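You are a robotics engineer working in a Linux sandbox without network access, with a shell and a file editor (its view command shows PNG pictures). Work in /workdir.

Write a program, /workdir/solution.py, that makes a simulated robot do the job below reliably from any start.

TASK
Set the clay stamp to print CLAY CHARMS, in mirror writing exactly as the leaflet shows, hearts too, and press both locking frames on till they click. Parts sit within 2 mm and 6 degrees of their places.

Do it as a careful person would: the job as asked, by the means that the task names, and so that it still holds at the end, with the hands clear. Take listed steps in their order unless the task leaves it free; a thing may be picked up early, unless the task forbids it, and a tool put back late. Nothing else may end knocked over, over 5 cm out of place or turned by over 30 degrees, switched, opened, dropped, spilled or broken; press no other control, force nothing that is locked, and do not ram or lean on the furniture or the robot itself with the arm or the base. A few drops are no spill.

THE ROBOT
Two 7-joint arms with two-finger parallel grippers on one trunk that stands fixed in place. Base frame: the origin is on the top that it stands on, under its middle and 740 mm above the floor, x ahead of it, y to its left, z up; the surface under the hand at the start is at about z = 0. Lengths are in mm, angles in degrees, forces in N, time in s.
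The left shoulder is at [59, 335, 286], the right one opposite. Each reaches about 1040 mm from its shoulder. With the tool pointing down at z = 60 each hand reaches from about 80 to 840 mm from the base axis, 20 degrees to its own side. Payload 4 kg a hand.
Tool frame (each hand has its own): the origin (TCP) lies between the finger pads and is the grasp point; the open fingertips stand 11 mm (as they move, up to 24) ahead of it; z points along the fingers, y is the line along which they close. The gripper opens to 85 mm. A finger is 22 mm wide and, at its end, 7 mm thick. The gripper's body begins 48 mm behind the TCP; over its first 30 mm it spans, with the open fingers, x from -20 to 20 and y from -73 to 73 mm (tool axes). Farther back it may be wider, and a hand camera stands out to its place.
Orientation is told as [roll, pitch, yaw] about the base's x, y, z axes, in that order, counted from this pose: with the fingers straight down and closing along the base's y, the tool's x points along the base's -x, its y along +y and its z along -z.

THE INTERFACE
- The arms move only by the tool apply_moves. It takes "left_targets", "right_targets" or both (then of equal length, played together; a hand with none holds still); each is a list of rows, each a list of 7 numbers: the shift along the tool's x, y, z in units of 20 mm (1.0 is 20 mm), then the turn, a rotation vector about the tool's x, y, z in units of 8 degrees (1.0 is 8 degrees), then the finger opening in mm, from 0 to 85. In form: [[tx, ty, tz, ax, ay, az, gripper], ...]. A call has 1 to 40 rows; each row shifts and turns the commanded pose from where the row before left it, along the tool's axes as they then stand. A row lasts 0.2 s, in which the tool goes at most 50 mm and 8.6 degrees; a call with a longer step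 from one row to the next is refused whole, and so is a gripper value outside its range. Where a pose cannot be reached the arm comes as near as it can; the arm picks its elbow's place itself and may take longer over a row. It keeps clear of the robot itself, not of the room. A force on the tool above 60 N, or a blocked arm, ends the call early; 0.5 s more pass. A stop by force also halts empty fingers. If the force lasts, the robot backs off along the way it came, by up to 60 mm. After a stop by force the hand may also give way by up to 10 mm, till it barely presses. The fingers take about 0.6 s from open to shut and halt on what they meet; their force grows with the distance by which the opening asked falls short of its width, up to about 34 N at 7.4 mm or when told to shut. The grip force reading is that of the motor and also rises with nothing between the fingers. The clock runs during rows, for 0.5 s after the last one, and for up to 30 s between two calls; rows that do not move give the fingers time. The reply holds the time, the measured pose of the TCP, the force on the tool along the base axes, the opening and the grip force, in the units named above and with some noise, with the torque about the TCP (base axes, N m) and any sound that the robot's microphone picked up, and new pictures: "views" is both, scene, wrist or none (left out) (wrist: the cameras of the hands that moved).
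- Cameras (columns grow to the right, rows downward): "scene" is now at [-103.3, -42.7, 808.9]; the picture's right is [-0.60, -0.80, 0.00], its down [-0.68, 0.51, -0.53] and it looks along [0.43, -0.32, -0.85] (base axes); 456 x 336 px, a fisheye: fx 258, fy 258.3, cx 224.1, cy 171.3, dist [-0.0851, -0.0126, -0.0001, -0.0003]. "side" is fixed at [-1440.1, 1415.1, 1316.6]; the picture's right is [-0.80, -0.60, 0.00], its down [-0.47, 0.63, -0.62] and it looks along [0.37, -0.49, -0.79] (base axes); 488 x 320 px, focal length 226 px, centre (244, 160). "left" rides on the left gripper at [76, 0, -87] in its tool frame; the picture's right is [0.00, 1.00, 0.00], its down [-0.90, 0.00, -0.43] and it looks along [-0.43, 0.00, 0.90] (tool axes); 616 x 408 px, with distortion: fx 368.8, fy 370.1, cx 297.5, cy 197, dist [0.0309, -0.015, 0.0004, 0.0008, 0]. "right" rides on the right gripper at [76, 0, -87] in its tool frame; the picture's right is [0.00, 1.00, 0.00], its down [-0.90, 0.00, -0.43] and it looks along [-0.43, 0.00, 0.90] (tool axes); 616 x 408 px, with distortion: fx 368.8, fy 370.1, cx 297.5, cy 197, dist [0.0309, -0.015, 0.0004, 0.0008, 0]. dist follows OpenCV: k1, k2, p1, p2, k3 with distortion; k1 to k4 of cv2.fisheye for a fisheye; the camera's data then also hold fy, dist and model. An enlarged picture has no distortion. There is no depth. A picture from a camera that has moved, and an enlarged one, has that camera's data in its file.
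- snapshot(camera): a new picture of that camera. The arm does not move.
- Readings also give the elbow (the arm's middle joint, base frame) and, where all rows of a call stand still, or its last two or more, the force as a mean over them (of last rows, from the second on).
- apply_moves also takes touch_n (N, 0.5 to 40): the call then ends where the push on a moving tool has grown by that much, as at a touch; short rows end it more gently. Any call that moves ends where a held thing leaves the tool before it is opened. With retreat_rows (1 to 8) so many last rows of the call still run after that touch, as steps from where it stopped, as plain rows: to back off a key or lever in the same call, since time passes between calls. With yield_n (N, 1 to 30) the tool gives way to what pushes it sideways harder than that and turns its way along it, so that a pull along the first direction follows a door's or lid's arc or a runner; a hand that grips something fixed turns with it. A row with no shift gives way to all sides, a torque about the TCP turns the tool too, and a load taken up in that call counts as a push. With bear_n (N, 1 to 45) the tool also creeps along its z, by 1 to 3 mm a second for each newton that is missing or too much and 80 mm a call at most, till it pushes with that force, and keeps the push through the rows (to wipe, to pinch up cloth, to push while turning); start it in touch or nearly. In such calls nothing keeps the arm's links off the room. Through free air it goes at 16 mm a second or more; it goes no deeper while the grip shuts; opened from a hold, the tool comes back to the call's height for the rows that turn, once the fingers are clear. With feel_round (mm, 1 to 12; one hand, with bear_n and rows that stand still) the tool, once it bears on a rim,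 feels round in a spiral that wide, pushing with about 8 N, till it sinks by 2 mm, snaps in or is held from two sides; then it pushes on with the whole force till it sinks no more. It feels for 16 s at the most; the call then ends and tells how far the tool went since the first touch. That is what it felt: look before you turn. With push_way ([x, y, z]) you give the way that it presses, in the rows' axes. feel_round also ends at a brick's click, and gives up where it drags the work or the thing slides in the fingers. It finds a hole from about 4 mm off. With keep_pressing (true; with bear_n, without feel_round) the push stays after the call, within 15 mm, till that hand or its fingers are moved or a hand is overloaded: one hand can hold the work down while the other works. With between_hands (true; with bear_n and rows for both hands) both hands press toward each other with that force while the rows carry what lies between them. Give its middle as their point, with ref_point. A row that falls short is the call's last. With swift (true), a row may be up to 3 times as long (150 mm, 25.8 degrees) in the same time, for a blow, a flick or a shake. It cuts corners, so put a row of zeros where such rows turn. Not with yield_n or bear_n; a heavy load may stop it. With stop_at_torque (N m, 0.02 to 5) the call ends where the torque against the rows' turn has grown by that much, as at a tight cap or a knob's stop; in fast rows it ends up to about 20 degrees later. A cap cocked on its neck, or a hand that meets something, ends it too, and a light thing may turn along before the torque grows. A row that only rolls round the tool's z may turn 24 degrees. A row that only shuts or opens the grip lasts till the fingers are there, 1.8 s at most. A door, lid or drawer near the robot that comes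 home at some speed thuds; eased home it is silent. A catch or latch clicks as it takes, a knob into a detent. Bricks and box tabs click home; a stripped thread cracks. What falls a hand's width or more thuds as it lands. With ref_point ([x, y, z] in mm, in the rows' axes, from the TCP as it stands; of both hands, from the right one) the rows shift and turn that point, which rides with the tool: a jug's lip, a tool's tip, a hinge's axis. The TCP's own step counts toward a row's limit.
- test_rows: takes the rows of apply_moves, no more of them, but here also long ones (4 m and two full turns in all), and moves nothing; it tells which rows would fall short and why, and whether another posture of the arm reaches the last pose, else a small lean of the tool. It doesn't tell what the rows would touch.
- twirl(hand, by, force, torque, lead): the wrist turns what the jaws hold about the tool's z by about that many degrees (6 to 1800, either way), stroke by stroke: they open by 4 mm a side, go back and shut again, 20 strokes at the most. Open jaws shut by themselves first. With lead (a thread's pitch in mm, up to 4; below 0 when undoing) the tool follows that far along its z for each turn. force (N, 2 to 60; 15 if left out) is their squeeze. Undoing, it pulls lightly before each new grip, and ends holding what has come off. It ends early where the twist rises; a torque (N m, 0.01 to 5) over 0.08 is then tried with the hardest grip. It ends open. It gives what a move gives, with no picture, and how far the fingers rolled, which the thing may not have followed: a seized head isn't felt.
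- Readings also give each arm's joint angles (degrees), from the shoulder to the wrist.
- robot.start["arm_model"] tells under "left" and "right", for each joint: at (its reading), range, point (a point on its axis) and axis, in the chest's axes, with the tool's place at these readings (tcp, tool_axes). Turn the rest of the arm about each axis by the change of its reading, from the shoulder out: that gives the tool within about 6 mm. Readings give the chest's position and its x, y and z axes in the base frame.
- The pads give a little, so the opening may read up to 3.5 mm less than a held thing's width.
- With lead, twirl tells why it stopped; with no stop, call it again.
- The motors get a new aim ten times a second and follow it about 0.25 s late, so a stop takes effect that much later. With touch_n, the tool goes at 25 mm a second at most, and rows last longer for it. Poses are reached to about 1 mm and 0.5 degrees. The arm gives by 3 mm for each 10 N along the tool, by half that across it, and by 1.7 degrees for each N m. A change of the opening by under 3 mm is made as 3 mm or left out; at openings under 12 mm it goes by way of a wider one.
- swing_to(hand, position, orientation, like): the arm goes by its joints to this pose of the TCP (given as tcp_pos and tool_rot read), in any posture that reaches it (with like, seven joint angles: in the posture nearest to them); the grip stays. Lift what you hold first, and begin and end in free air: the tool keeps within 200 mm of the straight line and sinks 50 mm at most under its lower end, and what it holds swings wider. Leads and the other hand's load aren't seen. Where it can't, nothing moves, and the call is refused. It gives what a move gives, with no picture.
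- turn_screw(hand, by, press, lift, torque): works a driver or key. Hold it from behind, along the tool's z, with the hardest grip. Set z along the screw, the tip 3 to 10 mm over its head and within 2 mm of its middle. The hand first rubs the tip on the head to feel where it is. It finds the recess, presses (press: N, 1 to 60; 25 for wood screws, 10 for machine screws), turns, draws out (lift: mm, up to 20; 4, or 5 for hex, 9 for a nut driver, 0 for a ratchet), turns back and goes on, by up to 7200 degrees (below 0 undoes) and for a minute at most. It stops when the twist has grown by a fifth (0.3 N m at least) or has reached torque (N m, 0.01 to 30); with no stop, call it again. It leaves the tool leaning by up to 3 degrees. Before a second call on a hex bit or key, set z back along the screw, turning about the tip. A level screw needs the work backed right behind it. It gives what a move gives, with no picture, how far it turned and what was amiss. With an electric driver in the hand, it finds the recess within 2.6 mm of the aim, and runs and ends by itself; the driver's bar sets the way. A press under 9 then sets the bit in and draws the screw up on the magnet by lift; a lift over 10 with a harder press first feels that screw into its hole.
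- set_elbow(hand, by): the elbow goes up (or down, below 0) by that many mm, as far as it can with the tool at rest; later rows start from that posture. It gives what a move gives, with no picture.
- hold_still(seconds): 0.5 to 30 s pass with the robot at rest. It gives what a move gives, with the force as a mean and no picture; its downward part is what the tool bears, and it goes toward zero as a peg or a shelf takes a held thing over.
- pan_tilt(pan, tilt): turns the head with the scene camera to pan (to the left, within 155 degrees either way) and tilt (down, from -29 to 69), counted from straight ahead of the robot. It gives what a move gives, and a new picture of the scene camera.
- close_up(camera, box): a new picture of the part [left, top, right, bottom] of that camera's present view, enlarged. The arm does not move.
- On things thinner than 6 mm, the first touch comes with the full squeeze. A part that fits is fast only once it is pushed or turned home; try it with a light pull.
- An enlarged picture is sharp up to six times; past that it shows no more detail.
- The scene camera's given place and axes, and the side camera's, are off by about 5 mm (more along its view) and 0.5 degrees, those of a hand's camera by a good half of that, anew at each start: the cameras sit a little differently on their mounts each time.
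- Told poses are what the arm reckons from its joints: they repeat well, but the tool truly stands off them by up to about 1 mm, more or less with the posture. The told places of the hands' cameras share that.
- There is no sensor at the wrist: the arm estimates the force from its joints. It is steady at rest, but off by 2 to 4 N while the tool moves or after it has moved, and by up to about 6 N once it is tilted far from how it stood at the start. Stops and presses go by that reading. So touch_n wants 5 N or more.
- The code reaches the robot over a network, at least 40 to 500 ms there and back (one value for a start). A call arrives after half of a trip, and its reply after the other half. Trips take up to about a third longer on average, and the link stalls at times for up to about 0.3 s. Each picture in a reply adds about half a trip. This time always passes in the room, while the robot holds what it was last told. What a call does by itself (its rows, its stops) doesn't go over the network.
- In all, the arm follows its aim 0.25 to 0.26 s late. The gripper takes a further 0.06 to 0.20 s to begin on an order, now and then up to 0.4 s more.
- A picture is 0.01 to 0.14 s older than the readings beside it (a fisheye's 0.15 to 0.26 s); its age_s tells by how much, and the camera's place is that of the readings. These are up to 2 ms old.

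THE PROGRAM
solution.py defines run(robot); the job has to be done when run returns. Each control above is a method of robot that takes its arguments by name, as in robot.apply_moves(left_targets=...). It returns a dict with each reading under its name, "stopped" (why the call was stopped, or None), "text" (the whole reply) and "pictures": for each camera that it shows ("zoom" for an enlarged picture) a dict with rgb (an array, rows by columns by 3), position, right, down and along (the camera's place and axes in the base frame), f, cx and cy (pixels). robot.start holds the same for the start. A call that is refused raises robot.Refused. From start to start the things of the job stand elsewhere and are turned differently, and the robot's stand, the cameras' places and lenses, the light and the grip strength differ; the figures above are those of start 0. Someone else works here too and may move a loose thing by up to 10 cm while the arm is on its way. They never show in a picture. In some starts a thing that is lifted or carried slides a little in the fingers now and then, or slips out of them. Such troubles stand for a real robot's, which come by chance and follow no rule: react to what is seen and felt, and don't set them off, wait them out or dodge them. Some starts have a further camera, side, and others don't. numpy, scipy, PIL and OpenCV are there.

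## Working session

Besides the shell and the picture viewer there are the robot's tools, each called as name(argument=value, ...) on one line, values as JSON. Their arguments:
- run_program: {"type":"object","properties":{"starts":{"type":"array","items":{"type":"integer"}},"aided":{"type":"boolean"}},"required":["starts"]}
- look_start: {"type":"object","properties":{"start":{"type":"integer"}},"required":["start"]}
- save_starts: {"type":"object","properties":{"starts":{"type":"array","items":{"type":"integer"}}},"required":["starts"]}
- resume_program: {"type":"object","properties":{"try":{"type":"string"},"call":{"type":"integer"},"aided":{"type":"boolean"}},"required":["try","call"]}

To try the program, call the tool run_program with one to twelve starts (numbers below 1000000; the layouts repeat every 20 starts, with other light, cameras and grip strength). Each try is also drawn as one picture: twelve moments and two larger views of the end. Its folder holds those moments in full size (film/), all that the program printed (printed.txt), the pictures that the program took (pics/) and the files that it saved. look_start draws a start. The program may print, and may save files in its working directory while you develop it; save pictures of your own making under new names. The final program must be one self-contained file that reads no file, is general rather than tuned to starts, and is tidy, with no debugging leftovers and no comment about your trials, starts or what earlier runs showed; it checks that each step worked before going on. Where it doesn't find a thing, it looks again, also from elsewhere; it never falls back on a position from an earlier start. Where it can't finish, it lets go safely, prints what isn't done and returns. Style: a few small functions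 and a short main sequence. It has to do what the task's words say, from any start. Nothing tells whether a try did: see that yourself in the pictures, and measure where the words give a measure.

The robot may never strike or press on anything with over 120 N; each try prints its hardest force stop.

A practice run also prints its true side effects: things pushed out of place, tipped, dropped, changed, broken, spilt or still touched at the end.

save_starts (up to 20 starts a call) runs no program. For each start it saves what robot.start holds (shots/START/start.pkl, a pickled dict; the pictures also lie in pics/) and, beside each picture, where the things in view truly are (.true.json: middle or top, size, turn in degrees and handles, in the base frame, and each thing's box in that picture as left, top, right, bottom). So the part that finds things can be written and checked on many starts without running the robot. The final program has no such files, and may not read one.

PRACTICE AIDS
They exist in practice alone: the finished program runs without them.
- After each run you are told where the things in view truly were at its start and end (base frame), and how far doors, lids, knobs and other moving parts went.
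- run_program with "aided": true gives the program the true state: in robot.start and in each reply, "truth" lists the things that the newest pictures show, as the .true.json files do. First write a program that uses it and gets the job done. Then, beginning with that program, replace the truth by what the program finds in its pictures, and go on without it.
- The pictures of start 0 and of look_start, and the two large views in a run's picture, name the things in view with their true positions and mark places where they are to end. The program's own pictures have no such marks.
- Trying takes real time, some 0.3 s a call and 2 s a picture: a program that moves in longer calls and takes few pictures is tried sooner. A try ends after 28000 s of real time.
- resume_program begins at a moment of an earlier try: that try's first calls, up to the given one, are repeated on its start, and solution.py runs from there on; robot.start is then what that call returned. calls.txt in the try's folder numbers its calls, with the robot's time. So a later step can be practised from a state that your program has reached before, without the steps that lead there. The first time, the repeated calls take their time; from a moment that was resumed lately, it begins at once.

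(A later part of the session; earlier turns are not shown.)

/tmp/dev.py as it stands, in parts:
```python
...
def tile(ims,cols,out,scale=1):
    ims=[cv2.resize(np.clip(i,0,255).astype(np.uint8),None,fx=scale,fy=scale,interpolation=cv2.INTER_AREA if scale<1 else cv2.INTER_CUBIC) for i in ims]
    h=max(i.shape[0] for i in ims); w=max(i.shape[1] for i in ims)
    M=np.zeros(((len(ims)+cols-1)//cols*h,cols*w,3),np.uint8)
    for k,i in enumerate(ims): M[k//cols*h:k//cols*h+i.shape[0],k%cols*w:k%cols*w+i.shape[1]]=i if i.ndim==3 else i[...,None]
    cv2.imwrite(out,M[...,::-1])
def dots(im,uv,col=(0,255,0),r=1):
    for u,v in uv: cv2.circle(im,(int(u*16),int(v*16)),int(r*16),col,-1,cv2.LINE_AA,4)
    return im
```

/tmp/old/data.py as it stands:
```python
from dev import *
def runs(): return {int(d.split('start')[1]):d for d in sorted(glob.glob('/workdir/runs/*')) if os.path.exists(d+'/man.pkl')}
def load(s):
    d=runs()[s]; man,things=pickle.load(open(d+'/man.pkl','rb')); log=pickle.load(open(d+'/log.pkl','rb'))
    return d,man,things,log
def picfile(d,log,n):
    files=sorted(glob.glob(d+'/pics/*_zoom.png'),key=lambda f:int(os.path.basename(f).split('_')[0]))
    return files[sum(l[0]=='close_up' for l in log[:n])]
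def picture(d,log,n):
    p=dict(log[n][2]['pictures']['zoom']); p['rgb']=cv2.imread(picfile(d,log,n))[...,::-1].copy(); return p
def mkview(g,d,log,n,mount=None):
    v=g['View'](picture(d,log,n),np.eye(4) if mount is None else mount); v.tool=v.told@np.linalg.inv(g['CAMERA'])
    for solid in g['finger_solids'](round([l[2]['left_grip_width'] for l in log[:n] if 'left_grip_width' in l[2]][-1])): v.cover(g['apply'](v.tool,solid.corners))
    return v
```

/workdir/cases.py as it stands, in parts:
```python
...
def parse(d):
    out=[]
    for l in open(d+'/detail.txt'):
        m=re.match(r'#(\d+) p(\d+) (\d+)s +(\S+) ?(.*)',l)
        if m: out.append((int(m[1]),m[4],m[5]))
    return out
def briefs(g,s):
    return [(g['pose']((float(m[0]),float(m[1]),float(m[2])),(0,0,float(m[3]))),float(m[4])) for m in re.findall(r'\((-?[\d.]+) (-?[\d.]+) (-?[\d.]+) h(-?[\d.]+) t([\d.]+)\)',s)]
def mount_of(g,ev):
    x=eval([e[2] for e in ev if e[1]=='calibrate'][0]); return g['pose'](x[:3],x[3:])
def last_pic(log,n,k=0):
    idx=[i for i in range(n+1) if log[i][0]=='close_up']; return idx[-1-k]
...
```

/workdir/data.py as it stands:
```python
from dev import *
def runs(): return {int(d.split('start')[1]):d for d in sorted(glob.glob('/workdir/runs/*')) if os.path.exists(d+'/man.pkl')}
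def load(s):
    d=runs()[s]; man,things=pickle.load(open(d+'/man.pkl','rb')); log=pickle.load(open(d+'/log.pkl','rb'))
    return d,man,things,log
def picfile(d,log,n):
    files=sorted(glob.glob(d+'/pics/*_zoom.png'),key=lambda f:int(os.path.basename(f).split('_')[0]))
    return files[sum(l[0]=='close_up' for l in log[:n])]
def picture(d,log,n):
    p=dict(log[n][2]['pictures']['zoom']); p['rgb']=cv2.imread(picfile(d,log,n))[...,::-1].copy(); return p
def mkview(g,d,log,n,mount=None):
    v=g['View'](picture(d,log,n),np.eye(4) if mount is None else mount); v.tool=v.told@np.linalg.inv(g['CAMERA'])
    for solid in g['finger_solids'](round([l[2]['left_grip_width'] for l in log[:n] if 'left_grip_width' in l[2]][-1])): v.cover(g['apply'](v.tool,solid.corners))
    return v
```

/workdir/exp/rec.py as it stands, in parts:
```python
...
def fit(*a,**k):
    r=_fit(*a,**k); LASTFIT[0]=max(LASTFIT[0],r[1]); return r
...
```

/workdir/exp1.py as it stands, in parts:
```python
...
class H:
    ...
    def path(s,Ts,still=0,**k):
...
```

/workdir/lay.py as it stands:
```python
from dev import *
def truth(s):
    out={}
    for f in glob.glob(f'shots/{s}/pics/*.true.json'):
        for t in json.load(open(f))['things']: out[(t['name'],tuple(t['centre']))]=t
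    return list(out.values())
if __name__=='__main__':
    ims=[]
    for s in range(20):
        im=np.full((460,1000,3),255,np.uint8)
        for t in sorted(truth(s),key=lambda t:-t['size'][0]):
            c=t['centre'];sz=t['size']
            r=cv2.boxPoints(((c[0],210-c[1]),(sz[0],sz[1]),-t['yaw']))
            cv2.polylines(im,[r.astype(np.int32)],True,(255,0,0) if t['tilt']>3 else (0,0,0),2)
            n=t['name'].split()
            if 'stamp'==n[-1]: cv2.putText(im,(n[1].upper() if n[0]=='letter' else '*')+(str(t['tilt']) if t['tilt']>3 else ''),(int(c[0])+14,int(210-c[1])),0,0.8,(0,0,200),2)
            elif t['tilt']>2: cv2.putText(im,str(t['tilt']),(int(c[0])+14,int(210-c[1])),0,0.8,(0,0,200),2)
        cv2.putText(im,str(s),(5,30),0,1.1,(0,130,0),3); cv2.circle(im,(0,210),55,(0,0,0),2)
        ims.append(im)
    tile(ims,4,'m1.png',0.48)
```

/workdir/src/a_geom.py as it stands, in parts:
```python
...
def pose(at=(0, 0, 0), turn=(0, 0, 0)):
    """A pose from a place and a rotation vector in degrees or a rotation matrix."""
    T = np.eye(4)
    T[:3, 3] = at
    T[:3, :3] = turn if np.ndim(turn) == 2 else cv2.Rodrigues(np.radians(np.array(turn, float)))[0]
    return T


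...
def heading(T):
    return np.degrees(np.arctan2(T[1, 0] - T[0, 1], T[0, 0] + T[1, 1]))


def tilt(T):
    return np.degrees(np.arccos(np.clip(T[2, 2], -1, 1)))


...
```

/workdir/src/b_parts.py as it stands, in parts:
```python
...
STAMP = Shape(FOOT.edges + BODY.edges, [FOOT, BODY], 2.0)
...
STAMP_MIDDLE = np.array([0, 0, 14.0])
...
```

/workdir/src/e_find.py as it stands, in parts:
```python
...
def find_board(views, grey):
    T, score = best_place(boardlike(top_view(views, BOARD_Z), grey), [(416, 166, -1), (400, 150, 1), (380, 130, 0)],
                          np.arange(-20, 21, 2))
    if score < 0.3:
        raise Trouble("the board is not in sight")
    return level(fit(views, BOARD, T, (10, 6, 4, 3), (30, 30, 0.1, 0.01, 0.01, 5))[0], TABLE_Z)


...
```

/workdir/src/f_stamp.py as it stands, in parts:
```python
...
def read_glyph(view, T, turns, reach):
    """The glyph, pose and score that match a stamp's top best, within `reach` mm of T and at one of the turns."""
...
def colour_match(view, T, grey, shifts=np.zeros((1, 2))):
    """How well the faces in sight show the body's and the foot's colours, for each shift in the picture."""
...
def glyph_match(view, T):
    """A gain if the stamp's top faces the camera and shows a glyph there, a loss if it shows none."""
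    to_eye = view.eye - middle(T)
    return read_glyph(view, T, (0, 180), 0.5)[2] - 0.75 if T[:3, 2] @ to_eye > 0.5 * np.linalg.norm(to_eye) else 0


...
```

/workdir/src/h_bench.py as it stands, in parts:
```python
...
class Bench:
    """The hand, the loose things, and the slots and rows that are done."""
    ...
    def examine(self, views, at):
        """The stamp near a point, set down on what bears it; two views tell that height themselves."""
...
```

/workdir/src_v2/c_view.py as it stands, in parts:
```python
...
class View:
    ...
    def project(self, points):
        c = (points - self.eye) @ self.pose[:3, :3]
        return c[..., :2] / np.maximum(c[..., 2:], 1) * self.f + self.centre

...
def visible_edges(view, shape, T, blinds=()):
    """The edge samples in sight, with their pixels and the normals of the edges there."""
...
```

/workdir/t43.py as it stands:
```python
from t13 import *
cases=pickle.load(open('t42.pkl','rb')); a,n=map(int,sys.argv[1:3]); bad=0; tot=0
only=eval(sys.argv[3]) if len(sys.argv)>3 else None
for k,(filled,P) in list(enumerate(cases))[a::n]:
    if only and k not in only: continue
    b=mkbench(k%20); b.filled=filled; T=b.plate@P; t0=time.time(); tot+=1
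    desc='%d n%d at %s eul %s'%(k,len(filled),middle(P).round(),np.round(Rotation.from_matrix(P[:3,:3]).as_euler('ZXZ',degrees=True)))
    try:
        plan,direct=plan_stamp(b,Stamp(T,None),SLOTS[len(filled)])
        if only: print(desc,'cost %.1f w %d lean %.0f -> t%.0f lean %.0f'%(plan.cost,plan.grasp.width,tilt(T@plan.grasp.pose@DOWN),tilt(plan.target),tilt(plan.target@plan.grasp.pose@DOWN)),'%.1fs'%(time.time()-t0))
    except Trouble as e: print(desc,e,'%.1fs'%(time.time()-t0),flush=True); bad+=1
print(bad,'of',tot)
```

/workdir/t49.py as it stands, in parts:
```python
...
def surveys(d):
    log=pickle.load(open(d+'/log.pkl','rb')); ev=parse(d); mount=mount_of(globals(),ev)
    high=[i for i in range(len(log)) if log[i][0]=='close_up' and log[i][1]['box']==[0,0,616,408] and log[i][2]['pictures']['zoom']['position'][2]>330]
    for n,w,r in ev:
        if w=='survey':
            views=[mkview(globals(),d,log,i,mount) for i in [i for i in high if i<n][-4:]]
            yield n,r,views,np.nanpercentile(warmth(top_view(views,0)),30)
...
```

View /workdir/o.png

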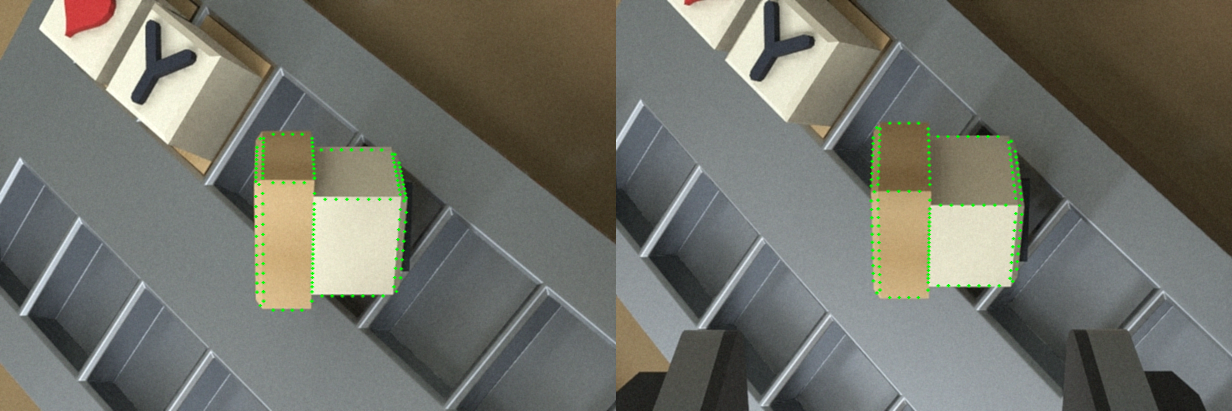

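```bash
cd /workdir && export OMP_NUM_THREADS=1; L="[0,6,28,42,50,60,62,68,72,88,90,98,100,104,110,112,120,122,128,130,9,11,47,53,59,75,95,97,105,115,121,127]"; (python t43.py 0 2 $L > o1.txt 2>&1 & python t43.py 1 2 $L > o2.txt 2>&1; wait); cat o1.txt o2.txt | grep -v -i warn
```

```text
0 n5 at [ 90. -66.  10.] eul [112.  90. -90.] cost 1.4 w 28 lean 0 -> t90 lean 0 7.2s
6 n9 at [51. -2. 29.] eul [-95. 101.   0.] cost 1.6 w 28 lean 11 -> t102 lean 12 3.7s
28 n3 at [-103.    5.   12.] eul [-55. 180. -46.] cost 3.9 w 25 lean 30 -> t90 lean 60 3.9s
42 n9 at [ 13. -38.  28.] eul [-84.  90.  90.] cost 1.4 w 25 lean 0 -> t90 lean 0 1.9s
50 n8 at [-43.  -0.  28.] eul [-171.   90.   90.] cost 3.3 w 25 lean 0 -> t90 lean 0 4.6s
60 n9 at [-40.  -0.  29.] eul [105. 101. 180.] cost 2.7 w 28 lean 11 -> t102 lean 12 4.8s
62 n7 at [20. -5. 28.] eul [-103.   90.   90.] cost 1.7 w 28 lean 0 -> t90 lean 0 2.8s
68 n4 at [36. 21. 24.] eul [ -1.  68. 180.] cost 4.5 w 34 lean 19 -> t102 lean 17 7.7s
72 n9 at [-12.   0.  28.] eul [ -3.  90. -90.] cost 2.3 w 25 lean 0 -> t90 lean 0 3.5s
88 n5 at [108.  -3.  10.] eul [-134.   90.  -90.] cost 2.3 w 35 lean 0 -> t90 lean 0 2.5s
90 n8 at [-70.   2.  28.] eul [ 75.  90. -90.] cost 2.2 w 28 lean 0 -> t90 lean 0 3.1s
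98 n3 at [ 1.  5. 29.] eul [110. 101.  -0.] cost 1.8 w 28 lean 11 -> t102 lean 12 3.7s
100 n3 at [ 14. -24.  22.] eul [ -89.  134. -180.] cost 1.0 w 20 lean 14 -> t102 lean 19 2.5s
104 n5 at [ 4. -0. 28.] eul [-111.   90.   90.] cost 2.4 w 28 lean 0 -> t90 lean 0 3.4s
110 n7 at [ 4.  0. 28.] eul [87. 90. 90.] cost 1.8 w 28 lean 0 -> t90 lean 0 2.4s
112 n7 at [-12. -27.  27.] eul [-29. 104. -26.] cost 1.6 w 20 lean 29 -> t102 lean 19 3.1s
120 n0 at [ 2. 67. 10.] eul [ 91.  90. -90.] cost 1.6 w 28 lean 0 -> t90 lean 0 1.8s
122 n5 at [61. 30. 26.] eul [-179.  118.  -45.] cost 3.3 w 35 lean 21 -> t90 lean 30 5.9s
128 n8 at [-48.   1.  30.] eul [-69. 180. 128.] cost 3.5 w 20 lean 45 -> t102 lean 33 3.9s
130 n4 at [ 5. 76. 10.] eul [-63.  90. -90.] cost 1.8 w 28 lean 0 -> t90 lean 0 1.8s
0 of 20
9 n11 at [38. -0. 33.] eul [ 101.   98. -134.] cost 3.0 w 28 lean 18 -> t102 lean 32 12.8s
11 n2 at [110.  -5.  10.] eul [-136.   90.   90.] cost 2.3 w 35 lean 0 -> t90 lean 0 2.6s
47 n1 at [-105.   -1.   11.] eul [159. 101.   0.] cost 2.5 w 28 lean 11 -> t102 lean 12 3.7s
53 n2 at [-75.  51.  28.] eul [109.  90.  89.] cost 1.2 w 28 lean 1 -> t90 lean 0 1.5s
59 n6 at [-15.  76.  11.] eul [179. 101.  -0.] cost 1.7 w 28 lean 11 -> t102 lean 12 2.8s
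75 n7 at [ 1. -6. 28.] eul [-160.   90.   90.] cost 1.6 w 25 lean 0 -> t90 lean 0 2.6s
95 n7 at [-34. -29.  23.] eul [178. 133. -90.] a part can't be reached 11.5s
97 n10 at [46.  4. 29.] eul [ 83. 101. 180.] cost 2.0 w 28 lean 11 -> t102 lean 12 4.1s
105 n9 at [11. 50. 30.] eul [ -5. 180. -15.] cost 3.3 w 20 lean 15 -> t102 lean 64 4.5s
115 n6 at [-74.  -5.  28.] eul [-141.   90.  -90.] cost 1.6 w 28 lean 0 -> t90 lean 0 2.7s
121 n9 at [ 9.  1. 29.] eul [122. 101.   0.] cost 3.0 w 34 lean 9 -> t102 lean 9 5.5s
127 n7 at [-34. -27.  27.] eul [-13.  82. 112.] cost 1.5 w 28 lean 11 -> t90 lean 15 2.2s
1 of 12
```

```bash
cd /workdir && python - <<'E'
from cases import *
for d in sorted(glob.glob('runs/02[0-3]_start*')):
    if not os.path.exists(d+'/log.pkl'): continue
    ev=parse(d); log=pickle.load(open(d+'/log.pkl','rb'))
    for k,(n,w,r) in enumerate(ev):
        if w=='TROUBLE' and ('missed' in r or 'not where' in r or "doesn't sit" in r or ('held thing' in r and 'look_at_plate' not in r)):
            print(d[5:],n,r[:70],'| width',log[n-1][2].get('left_grip_width'))
            for e in ev[max(0,k-3):k]:
                if e[1] in('examine','plan_stamp','plan_frame','examine_frame','lower','seated','measure_load'): print('      ',e[0],e[1],e[2][:110])
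            for e in ev[k+1:]:
                if e[1]=='examine' and 'None q' not in e[2] and e[2][0]=='1': print('     >',e[0],e[1],e[2][:110])
                if e[1]=='survey': print('     > frames',e[2].split('frames')[1][:90]); break
E
```

```text
020_start21 50 in set_stamp a stamp is not where it was | width 30.8
       46 plan_stamp (0, 0) * direct=True cost 0.3 open 31 lean 0 -> (529.2 -69.7 17.0 h-179.8 t0.0)
       50 examine 2 None q0.88
     > 69 examine 1 ('*', '(679.4 61.5 9.0 h20.3 t0.0)') q0.86
     > frames  ['(468.8 65.8 8.9 h0.4 t0.7)', '(434.5 -178.3 9.1 h-15.5 t1.0)'] leaflet [ 644. -212.]
020_start26 220 in set_stamp a stamp is not where it was | width 30.7
       216 seated True q0.85
       216 plan_stamp (1, 1) M direct=True cost 0.5 open 31 lean 0 -> (505.8 -12.8 17.0 h-179.6 t0.0)
       220 examine 2 None q0.87
     > 234 examine 1 ('M', '(650.5 -14.0 9.0 h-35.7 t0.0)') q0.80
     > frames  ['(466.8 70.4 9.2 h0.3 t2.1)', '(472.1 -145.0 9.1 h-1.0 t1.4)'] leaflet [ 584. -206.]
020_start29 321 in take the grip missed | width 0.0
       312 plan_stamp (1, 4) H direct=False cost 0.6 open 32 lean 20 -> (615.0 40.0 9.0 h-120.0 t0.0)
       317 examine 2 ('H', '(797.1 24.1 9.0 h61.0 t0.0)') q0.86
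       317 plan_stamp (1, 4) H direct=False cost 0.4 open 32 lean 20 -> (615.0 40.0 9.0 h60.0 t0.0)
     > 341 examine 1 ('H', '(818.1 88.5 9.0 h-101.8 t0.0)') q0.79
     > frames  ['(470.9 68.6 8.9 h0.1 t0.6)', '(434.2 -139.5 8.9 h-0.3 t0.5)'] leaflet [ 646. -214.]
020_start34 19 in calibrate the plate is not where it was | width 85.3
020_start34 35 in calibrate the plate is not where it was | width 85.3
020_start34 51 in calibrate the plate is not where it was | width 85.3
020_start34 67 in calibrate the plate is not where it was | width 85.3
020_start34 83 in calibrate the plate is not where it was | width 85.3
020_start34 100 in calibrate the plate is not where it was | width 85.3
020_start34 117 in calibrate the plate is not where it was | width 85.3
020_start34 132 in calibrate the plate is not where it was | width 85.3
020_start34 148 in calibrate the plate is not where it was | width 85.3
020_start34 164 in calibrate the plate is not where it was | width 85.3
020_start34 180 in calibrate the plate is not where it was | width 85.3
020_start34 196 in calibrate the plate is not where it was | width 85.3
020_start34 212 in calibrate the plate is not where it was | width 85.3
021_start42 85 in set_down stopped in row 7 (left hand): the held thing left the tool | width 19.1
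       79 plan_stamp (0, 1) Y direct=False cost 1.1 open 31 lean 30 -> (625.0 60.0 9.0 h180.0 t0.0)
     > 102 examine 1 ('Y', '(716.2 -42.5 9.0 h176.4 t0.0)') q0.80
     > frames  ['(474.4 68.7 8.9 h-0.0 t0.7)', '(535.6 -183.6 8.9 h-17.6 t0.5)'] leaflet [ 642. -214.]
021_start42 390 in lock_row a frame is not where it was | width 44.0
       385 seated True q0.90
       385 plan_frame 0 (535.6 -183.6 8.9 h-17.6 t0.5) cost 0.3 open 44 lean 1 q0.00
     > frames  ['(470.5 68.1 9.1 h0.2 t0.7)', '(535.3 -188.5 0.6 h-21.1 t1.0)'] leaflet [ 642. -214.]
021_start44 258 in set_stamp a stamp is not where it was | width 30.8
       249 seated True q0.87
       249 plan_stamp (1, 3) A direct=True cost 0.6 open 31 lean 0 -> (457.7 -13.3 17.1 h179.8 t0.0)
       258 examine 2 None q0.84
     > 273 examine 1 ('A', '(601.3 -23.8 9.0 h105.5 t0.0)') q0.82
     > frames  ['(469.5 71.2 8.6 h-0.1 t0.6)', '(473.5 -189.8 0.1 h-20.3 t0.4)'] leaflet [ 646. -210.]
021_start50 47 in set_stamp a stamp is not where it was | width 31.6
       42 plan_stamp (0, 0) * direct=True cost 0.3 open 31 lean 0 -> (528.3 -66.7 17.0 h179.8 t0.0)
       47 examine 2 None q0.91
     > 62 examine 1 ('*', '(641.3 -33.6 9.0 h80.8 t0.0)') q0.84
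     > frames  ['(469.6 69.8 9.0 h-0.2 t0.4)', '(480.2 -157.3 8.5 h-11.8 t2.1)'] leaflet [ 646. -204.]
021_start55 49 in set_stamp a stamp is not where it was | width 31.0
       44 plan_stamp (0, 0) * direct=True cost 0.6 open 31 lean 10 -> (528.4 -65.9 17.0 h-179.8 t0.0)
       49 examine 2 None q0.87
     > 64 examine 1 ('*', '(620.0 -40.0 9.0 h-101.5 t0.0)') q0.83
     > frames  ['(469.7 70.6 9.0 h0.1 t0.4)', '(411.4 -196.6 0.0 h-52.8 t0.6)'] leaflet [ 644. -198.]
022_start51 339 in set_stamp a stamp is not where it was | width 30.7
       335 plan_stamp (1, 3) A direct=True cost 1.1 open 31 lean 10 -> (459.4 -14.3 17.0 h-179.9 t0.0)
       339 examine 2 None q0.89
     > 351 examine 1 ('A', '(642.9 -93.9 9.0 h-15.3 t0.0)') q0.82
     > frames  ['(471.0 69.9 9.1 h-0.1 t0.6)', '(456.6 -179.1 9.3 h13.8 t0.5)'] leaflet [ 642. -208.]
022_start51 685 in inspect stopped in row 3 (left hand): the held thing left the tool; | width 25.3
     > frames  ['(470.9 70.5 9.2 h-0.2 t0.8)'] leaflet [ 642. -208.]
022_start64 293 in take the grip missed | width 0.0
       284 plan_stamp (0, 5) * direct=True cost 0.3 open 31 lean 0 -> (412.2 -66.7 17.1 h-179.8 t0.0)
       289 examine 2 ('*', '(170.2 -105.3 9.0 h-133.8 t0.0)') q0.85
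       289 plan_stamp (0, 5) * direct=True cost 0.2 open 31 lean 0 -> (412.2 -66.7 17.1 h-179.8 t0.0)
     > 305 examine 1 ('*', '(101.9 -147.9 9.0 h-134.4 t0.0)') q0.77
     > 308 examine 1 ('*', '(101.9 -147.8 9.0 h-134.4 t0.0)') q0.79
     > frames  ['(465.3 69.3 9.1 h0.1 t0.8)', '(473.1 -194.4 0.2 h-22.8 t1.9)'] leaflet [ 612. -212.]
022_start75 87 in take the grip missed | width 0.0
       79 plan_stamp (0, 1) Y direct=False cost 0.7 open 32 lean 20 -> (325.0 -70.0 9.0 h90.0 t0.0)
       83 examine 2 ('Y', '(736.5 -157.2 9.0 h64.5 t0.0)') q0.89
       83 plan_stamp (0, 1) Y direct=False cost 0.6 open 32 lean 20 -> (325.0 -70.0 9.0 h90.0 t0.0)
     > 107 examine 1 ('Y', '(801.3 -150.4 9.0 h69.0 t0.0)') q0.77
     > frames  ['(471.1 69.5 9.0 h-0.0 t0.5)', '(410.4 -199.4 0.2 h-53.7 t1.0)'] leaflet [ 648. -200.]
023_start81 159 in take the grip missed | width 0.0
       150 plan_stamp (0, 1) Y direct=False cost 0.5 open 32 lean 20 -> (615.0 45.0 9.0 h-150.0 t0.0)
       155 examine 2 ('Y', '(738.4 -31.0 9.0 h-160.1 t0.0)') q0.84
       155 plan_stamp (0, 1) Y direct=False cost 0.4 open 32 lean 20 -> (615.0 45.0 9.0 h-150.0 t0.0)
     > 174 examine 1 ('Y', '(795.8 -66.0 9.0 h-143.1 t0.0)') q0.80
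     > frames  ['(470.0 68.5 9.1 h0.1 t0.4)', '(436.4 -175.6 9.1 h-15.3 t0.4)'] leaflet [ 646. -210.]
023_start81 728 in take the grip missed | width 0.0
       724 examine_frame (488.8 -28.1 37.8 h1.9 t43.1) q0.76
       724 plan_frame None (488.8 -28.1 37.8 h1.9 t43.1) direct=False cost 1.8 open 18 lean 28 -> (615.0 40.0 9.0 h-60.0 t0.0)
     > frames  ['(472.2 68.9 8.8 h0.9 t1.9)', '(492.6 -24.3 27.1 h7.5 t0.3)'] leaflet [ 646. -210.]
023_start83 312 in take the grip missed | width 25.2
       302 plan_stamp (0, 5) * direct=True cost 1.1 open 31 lean 10 -> (461.5 -65.9 17.0 h-179.8 t0.0)
       308 examine 2 ('*', '(733.9 16.8 -2.0 h167.0 t5.3)') q0.86
       308 plan_stamp (0, 5) * direct=False cost 0.8 open 31 lean 13 -> (645.0 180.0 0.0 h180.0 t0.0)
     > 328 examine 1 ('*', '(733.9 18.9 9.0 h167.4 t0.0)') q0.71
     > frames  ['(519.2 71.0 9.6 h-0.3 t0.4)', '(462.0 -154.4 8.8 h7.7 t0.6)'] leaflet [ 680. -210.]
023_start83 336 in take the grip missed | width 24.7
       328 plan_stamp (0, 5) * direct=True cost 0.9 open 31 lean 10 -> (461.2 -65.3 17.0 h180.0 t0.0)
       332 examine 2 ('*', '(734.9 16.5 1.3 h167.3 t5.3)') q0.87
       332 plan_stamp (0, 5) * direct=True cost 1.0 open 31 lean 13 -> (461.2 -65.3 17.0 h180.0 t0.0)
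     > 350 examine 1 ('*', '(733.6 18.6 9.0 h167.4 t0.0)') q0.77
     > frames  ['(519.7 70.8 9.5 h-0.2 t0.4)', '(462.3 -154.1 8.6 h7.8 t0.6)'] leaflet [ 680. -210.]
023_start83 673 in inspect stopped in row 2 (left hand): the held thing left the tool; | width 24.7
     > frames  ['(519.4 70.9 9.6 h0.1 t0.8)'] leaflet [ 680. -210.]
023_start85 122 in set_stamp a stamp is not where it was | width 31.6
       116 plan_stamp (0, 1) None direct=False cost 2.5 open 32 lean 47 -> (608.1 56.8 12.5 h150.0 t18.0)
       122 examine 2 None q0.75
     > 135 examine 1 ('S', '(280.1 116.9 9.0 h-158.2 t0.0)') q0.85
     > 137 examine 1 ('R', '(452.0 122.5 9.0 h-127.7 t0.0)') q0.77
     > 140 examine 1 (None, '(636.0 64.3 23.2 h-162.7 t101.1)') q0.82
     > frames  ['(471.0 74.8 9.4 h1.3 t0.9)', '(438.8 -184.5 0.1 h52.1 t3.6)'] leaflet [ 642. -210.]
023_start90 111 in take the grip missed | width 0.0
       102 plan_stamp (0, 1) Y direct=False cost 1.0 open 32 lean 30 -> (325.0 -105.0 9.0 h-120.0 t0.0)
       107 examine 2 ('Y', '(793.0 -145.4 9.0 h-134.7 t0.0)') q0.79
       107 plan_stamp (0, 1) Y direct=False cost 0.8 open 32 lean 30 -> (325.0 -105.0 9.0 h-120.0 t0.0)
     > 127 examine 1 ('Y', '(817.0 -85.7 9.0 h-132.5 t0.0)') q0.78
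     > frames  ['(468.8 70.9 9.3 h0.1 t0.3)', '(482.8 -156.3 9.7 h-13.4 t0.1)'] leaflet [ 646. -202.]
023_start90 487 in set_down stopped in row 6 (left hand): the held thing left the tool | width 19.9
       481 plan_stamp (1, 5) None direct=False cost 0.9 open 32 lean 21 -> (319.8 -120.9 23.3 h120.0 t101.5)
     > 499 examine 1 (None, '(405.1 -107.4 26.4 h-53.9 t99.9)') q0.83
     > frames  ['(469.7 71.0 9.0 h0.2 t0.5)', '(483.8 -156.7 9.4 h-13.1 t0.3)'] leaflet [ 646. -202.]
023_start92 519 in set_stamp a stamp is not where it was | width 31.2
       514 plan_stamp (0, 3) None direct=False cost 3.0 open 31 lean 25 -> (322.3 -6.6 11.3 h-150.0 t15.0)
       519 examine 2 None q0.89
023_start94 268 in take the grip missed | width 0.0
       259 plan_stamp (0, 5) None direct=False cost 2.4 open 32 lean 41 -> (341.8 8.1 12.5 h120.0 t18.0)
       264 examine 2 (None, '(385.2 138.0 14.4 h-167.1 t101.8)') q0.82
       264 plan_stamp (0, 5) None direct=False cost 2.3 open 32 lean 42 -> (341.8 8.1 12.5 h120.0 t18.0)
     > 284 examine 1 (None, '(455.9 163.3 14.2 h-161.6 t101.4)') q0.76
     > frames  ['(469.3 69.2 8.8 h0.1 t0.5)', '(469.3 -145.8 8.9 h-0.1 t0.8)'] leaflet [ 638. -212.]
023_start94 429 in insert a stamp doesn't sit in its pocket | width 26.9
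       424 lower True off [ 1.  -0.4  0.6  0.2  0.   0.4] force [1.4, 1.7, 7.0]
       429 seated False q0.72
     > 444 examine 1 ('M', '(522.2 -17.6 27.0 h-169.3 t0.0)') q0.81
     > frames  ['(469.0 69.2 9.1 h-0.1 t0.4)', '(469.1 -145.7 9.0 h0.1 t0.3)'] leaflet [ 638. -212.]
023_start97 487 in set_stamp a stamp is not where it was | width 30.8
       482 seated True q0.88
       482 plan_stamp (1, 2) None direct=False cost 1.8 open 31 lean 42 -> (609.0 54.6 19.0 h-120.0 t90.0)
       487 examine 2 None q0.38
     > 501 examine 1 (None, '(304.7 -192.9 14.3 h23.0 t101.4)') q0.79
     > frames  ['(470.0 -145.4 9.2 h0.2 t0.5)', '(472.0 70.3 9.0 h0.1 t0.7)'] leaflet [ 646. -204.]
023_start97 749 in inspect stopped in row 3 (left hand): the held thing left the tool; | width 24.8
     > frames  ['(469.9 69.7 8.9 h0.2 t0.1)'] leaflet [ 646. -204.]
```

```bash
cd /workdir && cat > t52.py <<'E'
from t49 import *
def brief(T): return '(%.1f %.1f %.1f h%.1f t%.1f)'%(*T[:3,3],heading(T),tilt(T))
ims=[]
for d,n,at in (('runs/023_start83',308,(734,19,23)),('runs/023_start83',332,(734,19,23)),('runs/023_start97',487,(310,-205,11)),('runs/023_start85',122,(630,70,20))):
    log=pickle.load(open(d+'/log.pkl','rb')); ev=parse(d); mount=mount_of(globals(),ev)
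    b=Bench.__new__(Bench); b.filled=set(); b.locked=set(); _,r,vs,b.grey=next(surveys(d)); b.plate=briefs(globals(),r)[0][0]; b.board=find_board(vs,b.grey)
    views=[mkview(globals(),d,log,last_pic(log,n,k),mount) for k in (1,0)]
    st=b.examine(views,np.array(at,float)); print(d,n,st and (st.glyph,brief(st.pose)),[v.eye for v in views])
    for v in views:
        im=v.rgb.astype(np.uint8).copy(); dots(im,v.project(np.array([at],float)),(255,0,0),4)
        ims.append(dots(im,visible_edges(v,STAMP,st.pose)[1]) if st else im)
tile(ims,4,'o.png',0.7)
E
export OMP_NUM_THREADS=1; python t52.py 2>&1 | tail -4
```

```text
runs/023_start83 308 ('*', '(734.0 16.8 -2.0 h167.1 t5.3)') [array([734.45,  15.5 , 194.01]), array([776.05,   6.  , 186.21])]
runs/023_start83 332 ('*', '(734.9 16.5 1.3 h167.3 t5.3)') [array([734.24,  14.83, 193.8 ]), array([776.04,   5.93, 186.2 ])]
runs/023_start97 487 None [array([786.88, 312.92, 132.7 ]), array([757.58, 324.62, 125.  ])]
runs/023_start85 122 None [array([542.21, 180.76, 110.3 ]), array([540.11, 197.16,  85.9 ])]
```

View /workdir/o.png

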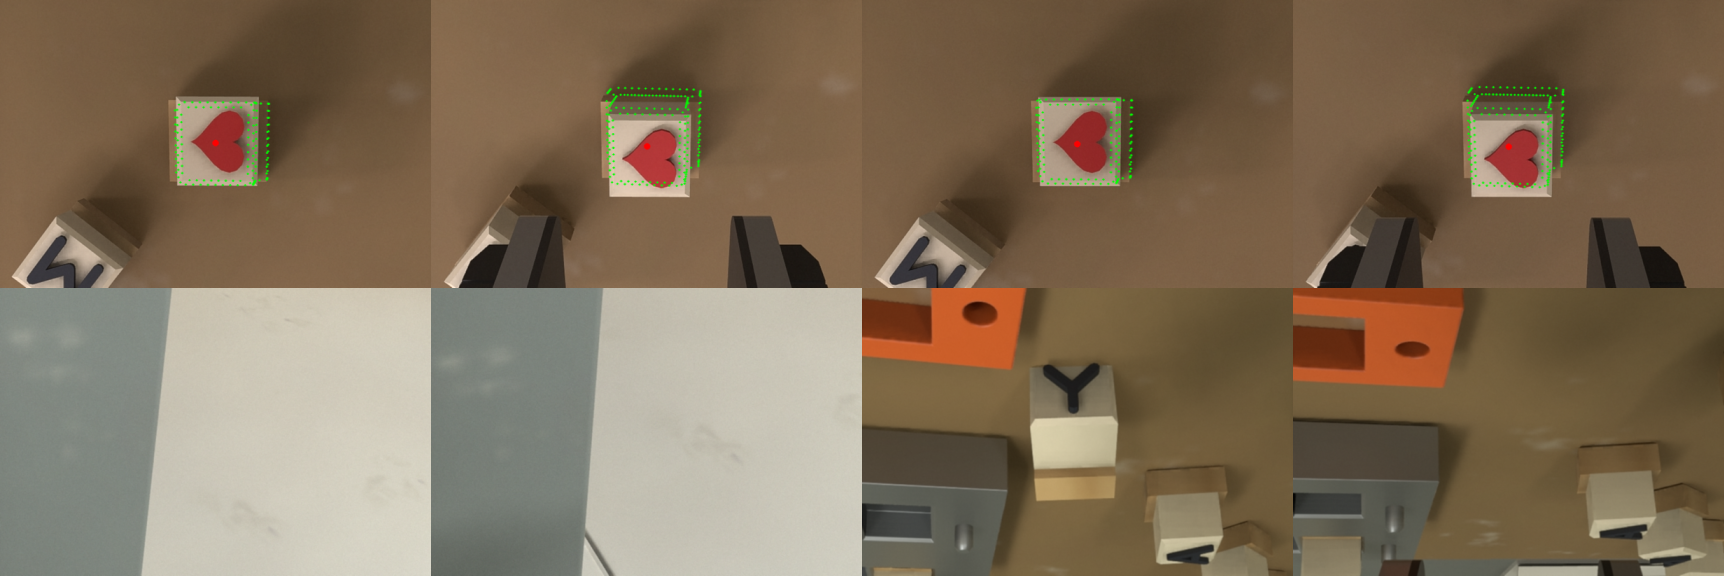

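```bash
cd /workdir && grep -v "stopped: stopped\|fit_plate" runs/023_start97/detail.txt | awk -F'[# ]' '$2>=395 && $2<=520' | cut -c1-250 | grep -v "None q" | head -30
```

```text
#397 p112 990s examine 2 (None, '(313.9 -116.7 23.4 h119.8 t101.7)') q0.88
#397 p112 990s plan_stamp (0, 5) None direct=False cost 2.2 open 32 lean 52 -> (321.8 -111.9 12.5 h120.0 t18.0)
#401 p112 1008s take True width 20.0 force [-1.2, -0.6, -1.6]
#406 p112 1019s lower True off [ 0.3 -0.3 -0.   0.1  0.1 -0.3] force [2.8, 1.2, 1.2]
#409 p112 1024s plan_stamp (0, 5) None direct=False cost 0.1 open 32 lean 0 -> (325.0 -110.0 9.0 h120.0 t0.0)
#413 p114 1028s examine 2 ('*', '(319.8 -111.7 9.0 h120.4 t0.0)') q0.82
#413 p114 1028s plan_stamp (0, 5) * direct=True cost 0.5 open 31 lean 0 -> (410.9 -66.2 16.9 h-179.8 t0.0)
#419 p116 1039s examine 2 ('*', '(320.2 -111.9 9.0 h120.4 t0.0)') q0.83
#419 p116 1039s plan_stamp (0, 5) * direct=True cost 0.3 open 31 lean 0 -> (410.9 -66.2 16.9 h-179.8 t0.0)
#423 p116 1047s take True width 19.2 force [0.6, 0.9, -0.8]
#430 p118 1057s measure_load [ 0.4  0.  -0.3 -0.1  0.4 -0.1] q0.87
#432 p118 1062s lower True off [-0.  -0.1  0.2 -0.3  0.3 -0.1] force [1.4, -0.2, 0.6]
#437 p119 1068s seated True q0.84
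#437 p119 1068s plan_stamp (1, 0) S direct=True cost 0.6 open 31 lean 10 -> (528.8 -14.2 17.1 h-179.8 t0.0)
#442 p121 1076s examine 2 ('S', '(124.3 116.2 9.0 h-101.7 t0.0)') q0.80
#442 p121 1076s plan_stamp (1, 0) S direct=True cost 0.5 open 31 lean 10 -> (528.8 -14.2 17.1 h-179.8 t0.0)
#446 p121 1085s take True width 19.2 force [1.3, 0.4, -0.5]
#452 p123 1095s measure_load [-0.  -0.9  0.4  0.5 -0.7  0.3] q0.89
#454 p123 1100s lower True off [-0.3 -0.4  0.1 -0.1  0.   0.3] force [1.3, 1.2, 3.9]
#459 p124 1105s seated True q0.73
#459 p124 1105s plan_stamp (1, 1) M direct=True cost 0.7 open 31 lean 0 -> (504.6 -14.2 17.0 h-179.7 t0.0)
#464 p126 1114s examine 2 ('M', '(625.9 53.9 9.0 h-39.4 t0.0)') q0.88
#464 p126 1114s plan_stamp (1, 1) M direct=True cost 0.5 open 31 lean 0 -> (504.6 -14.2 17.0 h-179.7 t0.0)
#468 p126 1122s take True width 18.8 force [1.4, -0.3, 0.2]
#474 p128 1132s measure_load [-1.3  0.2 -2.3 -0.1 -1.1 -0.1] q0.96
#477 p128 1156s press (8,) moved [-0.2 -0.6 -8. ] force [3.9, 0.5, 7.6]
#477 p128 1156s lower True off [-1.6  0.3 -2.6  0.3  0.4 -0.1] force [3.9, 0.5, 7.6]
#482 p129 1162s seated True q0.88
#482 p129 1162s plan_stamp (1, 2) None direct=False cost 1.8 open 31 lean 42 -> (609.0 54.6 19.0 h-120.0 t90.0)
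#487 p131 1171s TROUBLE in set_stamp a stamp is not where it was
```

```bash
cd /workdir && cat > t53.py <<'E'
from t49 import *
def brief(T): return '(%.1f %.1f %.1f h%.1f t%.1f)'%(*T[:3,3],heading(T),tilt(T))
d,n,at='runs/023_start83',308,np.array((734,19,23.))
log=pickle.load(open(d+'/log.pkl','rb')); ev=parse(d); mount=mount_of(globals(),ev); grey=next(surveys(d))[3]
views=[mkview(globals(),d,log,last_pic(log,n,k),mount) for k in (1,0)]; view=views[0]
g,T,s=read_glyph(view,pose(at-STAMP_MIDDLE),range(0,360,6),13); print(g,brief(T),s)
for a in (-10,0,10):
    U,q=fit([view],STAMP,T@pose(turn=(0,0,a)),(2.5,2,1.5,1,0.7,0.5),(9,9,9,15,15,15)); print(a,brief(U),'%.2f %.2f %.2f'%(q,glyph_match(view,U),colour_match(view,U,grey)[0]))
import t49
_f=t49.fit
def fit2(views,shape,T,*a):
    U,q=_f(views,shape,T,*a); print(len(views),brief(T),'->',brief(U),'%.2f %.2f %.2f'%(q,glyph_match(views[-1],U),colour_match(view,U,grey)[0])); return U,q
t49.fit=fit2
examine(views,at,grey,[])
U,q=_f(views,STAMP,T,(1.5,1.2,1.2),(9,9,9,15,15,15)); print('level',brief(U),q,glyph_match(views[-1],U))
E
export OMP_NUM_THREADS=1; python t53.py 2>&1 | tail -45
```

```text
[(0, 232), (30, 1), (45, 1), (90, 4), (101, 5)]
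* (734.3 17.9 9.0 h168.0 t0.0) 0.9848900437355042
-10 (734.2 18.4 9.8 h167.0 t0.3) 0.86 0.24 0.00
0 (734.2 18.4 9.8 h167.0 t0.3) 0.86 0.24 0.00
10 (734.2 18.4 9.8 h167.1 t0.3) 0.86 0.24 0.00
1 (734.3 17.9 9.0 h158.0 t0.0) -> (734.2 18.4 9.8 h167.0 t0.3) 0.86 0.24 0.00
1 (734.3 17.9 9.0 h168.0 t0.0) -> (734.2 18.4 9.8 h167.0 t0.3) 0.86 0.24 0.00
1 (734.3 17.9 9.0 h178.0 t0.0) -> (734.2 18.4 9.8 h167.1 t0.3) 0.86 0.24 0.00
2 (734.2 18.0 35.3 h167.0 t0.3) -> (732.9 18.4 33.1 h166.0 t2.7) 0.38 -0.44 0.00
2 (734.2 18.0 32.8 h167.0 t0.3) -> (733.7 19.1 28.6 h167.1 t2.8) 0.43 -0.39 0.00
2 (734.2 18.1 30.2 h167.0 t0.3) -> (733.5 18.8 28.1 h167.0 t2.6) 0.42 -0.39 0.00
2 (734.2 18.1 27.7 h167.0 t0.3) -> (733.7 20.1 27.6 h167.0 t4.9) 0.52 -0.38 0.00
2 (734.2 18.1 25.1 h167.0 t0.3) -> (734.0 19.0 20.6 h166.8 t0.9) 0.55 -0.37 0.00
2 (734.2 18.2 22.6 h167.0 t0.3) -> (733.4 17.8 19.9 h167.0 t2.2) 0.49 -0.34 0.00
2 (734.2 18.2 20.0 h167.0 t0.3) -> (732.5 18.8 17.6 h166.5 t3.3) 0.55 -0.20 0.00
2 (734.2 18.3 17.5 h167.0 t0.3) -> (733.1 18.5 11.7 h166.9 t2.3) 0.67 0.19 0.00
2 (734.2 18.3 14.9 h167.0 t0.3) -> (732.7 18.6 9.8 h166.9 t3.6) 0.79 0.23 0.00
2 (734.2 18.4 12.4 h167.0 t0.3) -> (734.4 18.2 9.0 h166.9 t0.3) 0.85 0.23 0.00
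2 (734.2 18.4 9.8 h167.0 t0.3) -> (734.4 18.2 8.9 h166.9 t0.3) 0.85 0.23 0.00
2 (734.2 18.4 7.3 h167.0 t0.3) -> (734.4 18.3 8.9 h166.9 t0.3) 0.85 0.23 0.00
2 (734.2 18.5 4.7 h167.0 t0.3) -> (734.3 18.3 8.8 h166.9 t0.3) 0.85 0.23 0.00
2 (734.2 18.5 2.2 h167.0 t0.3) -> (734.3 18.2 8.8 h166.9 t0.2) 0.85 0.23 0.00
2 (734.2 18.6 -0.4 h167.0 t0.3) -> (735.2 18.4 2.8 h166.8 t1.2) 0.52 0.07 0.00
2 (734.1 18.6 -3.0 h167.0 t0.3) -> (734.7 19.3 -1.4 h166.8 t2.2) 0.52 0.02 0.00
2 (734.1 18.7 -5.5 h167.0 t0.3) -> (734.0 16.8 -2.0 h167.1 t5.3) 0.61 -0.01 1.00
2 (734.1 18.7 -8.1 h167.0 t0.3) -> (732.1 17.3 -6.5 h167.3 t6.0) 0.50 -0.32 0.95
2 (734.1 18.7 -10.6 h167.0 t0.3) -> (734.3 17.5 -9.4 h167.6 t2.9) 0.42 -0.38 1.00
2 (734.1 18.8 -13.2 h167.0 t0.3) -> (733.5 18.1 -13.4 h167.2 t2.4) 0.40 -0.54 0.00
2 (734.1 18.8 -15.7 h167.0 t0.3) -> (733.5 18.1 -13.7 h167.3 t2.3) 0.39 -0.54 0.00
level (734.4 18.2 8.9 h166.9 t0.3) 0.8487620949745178 0.2308504581451416
```

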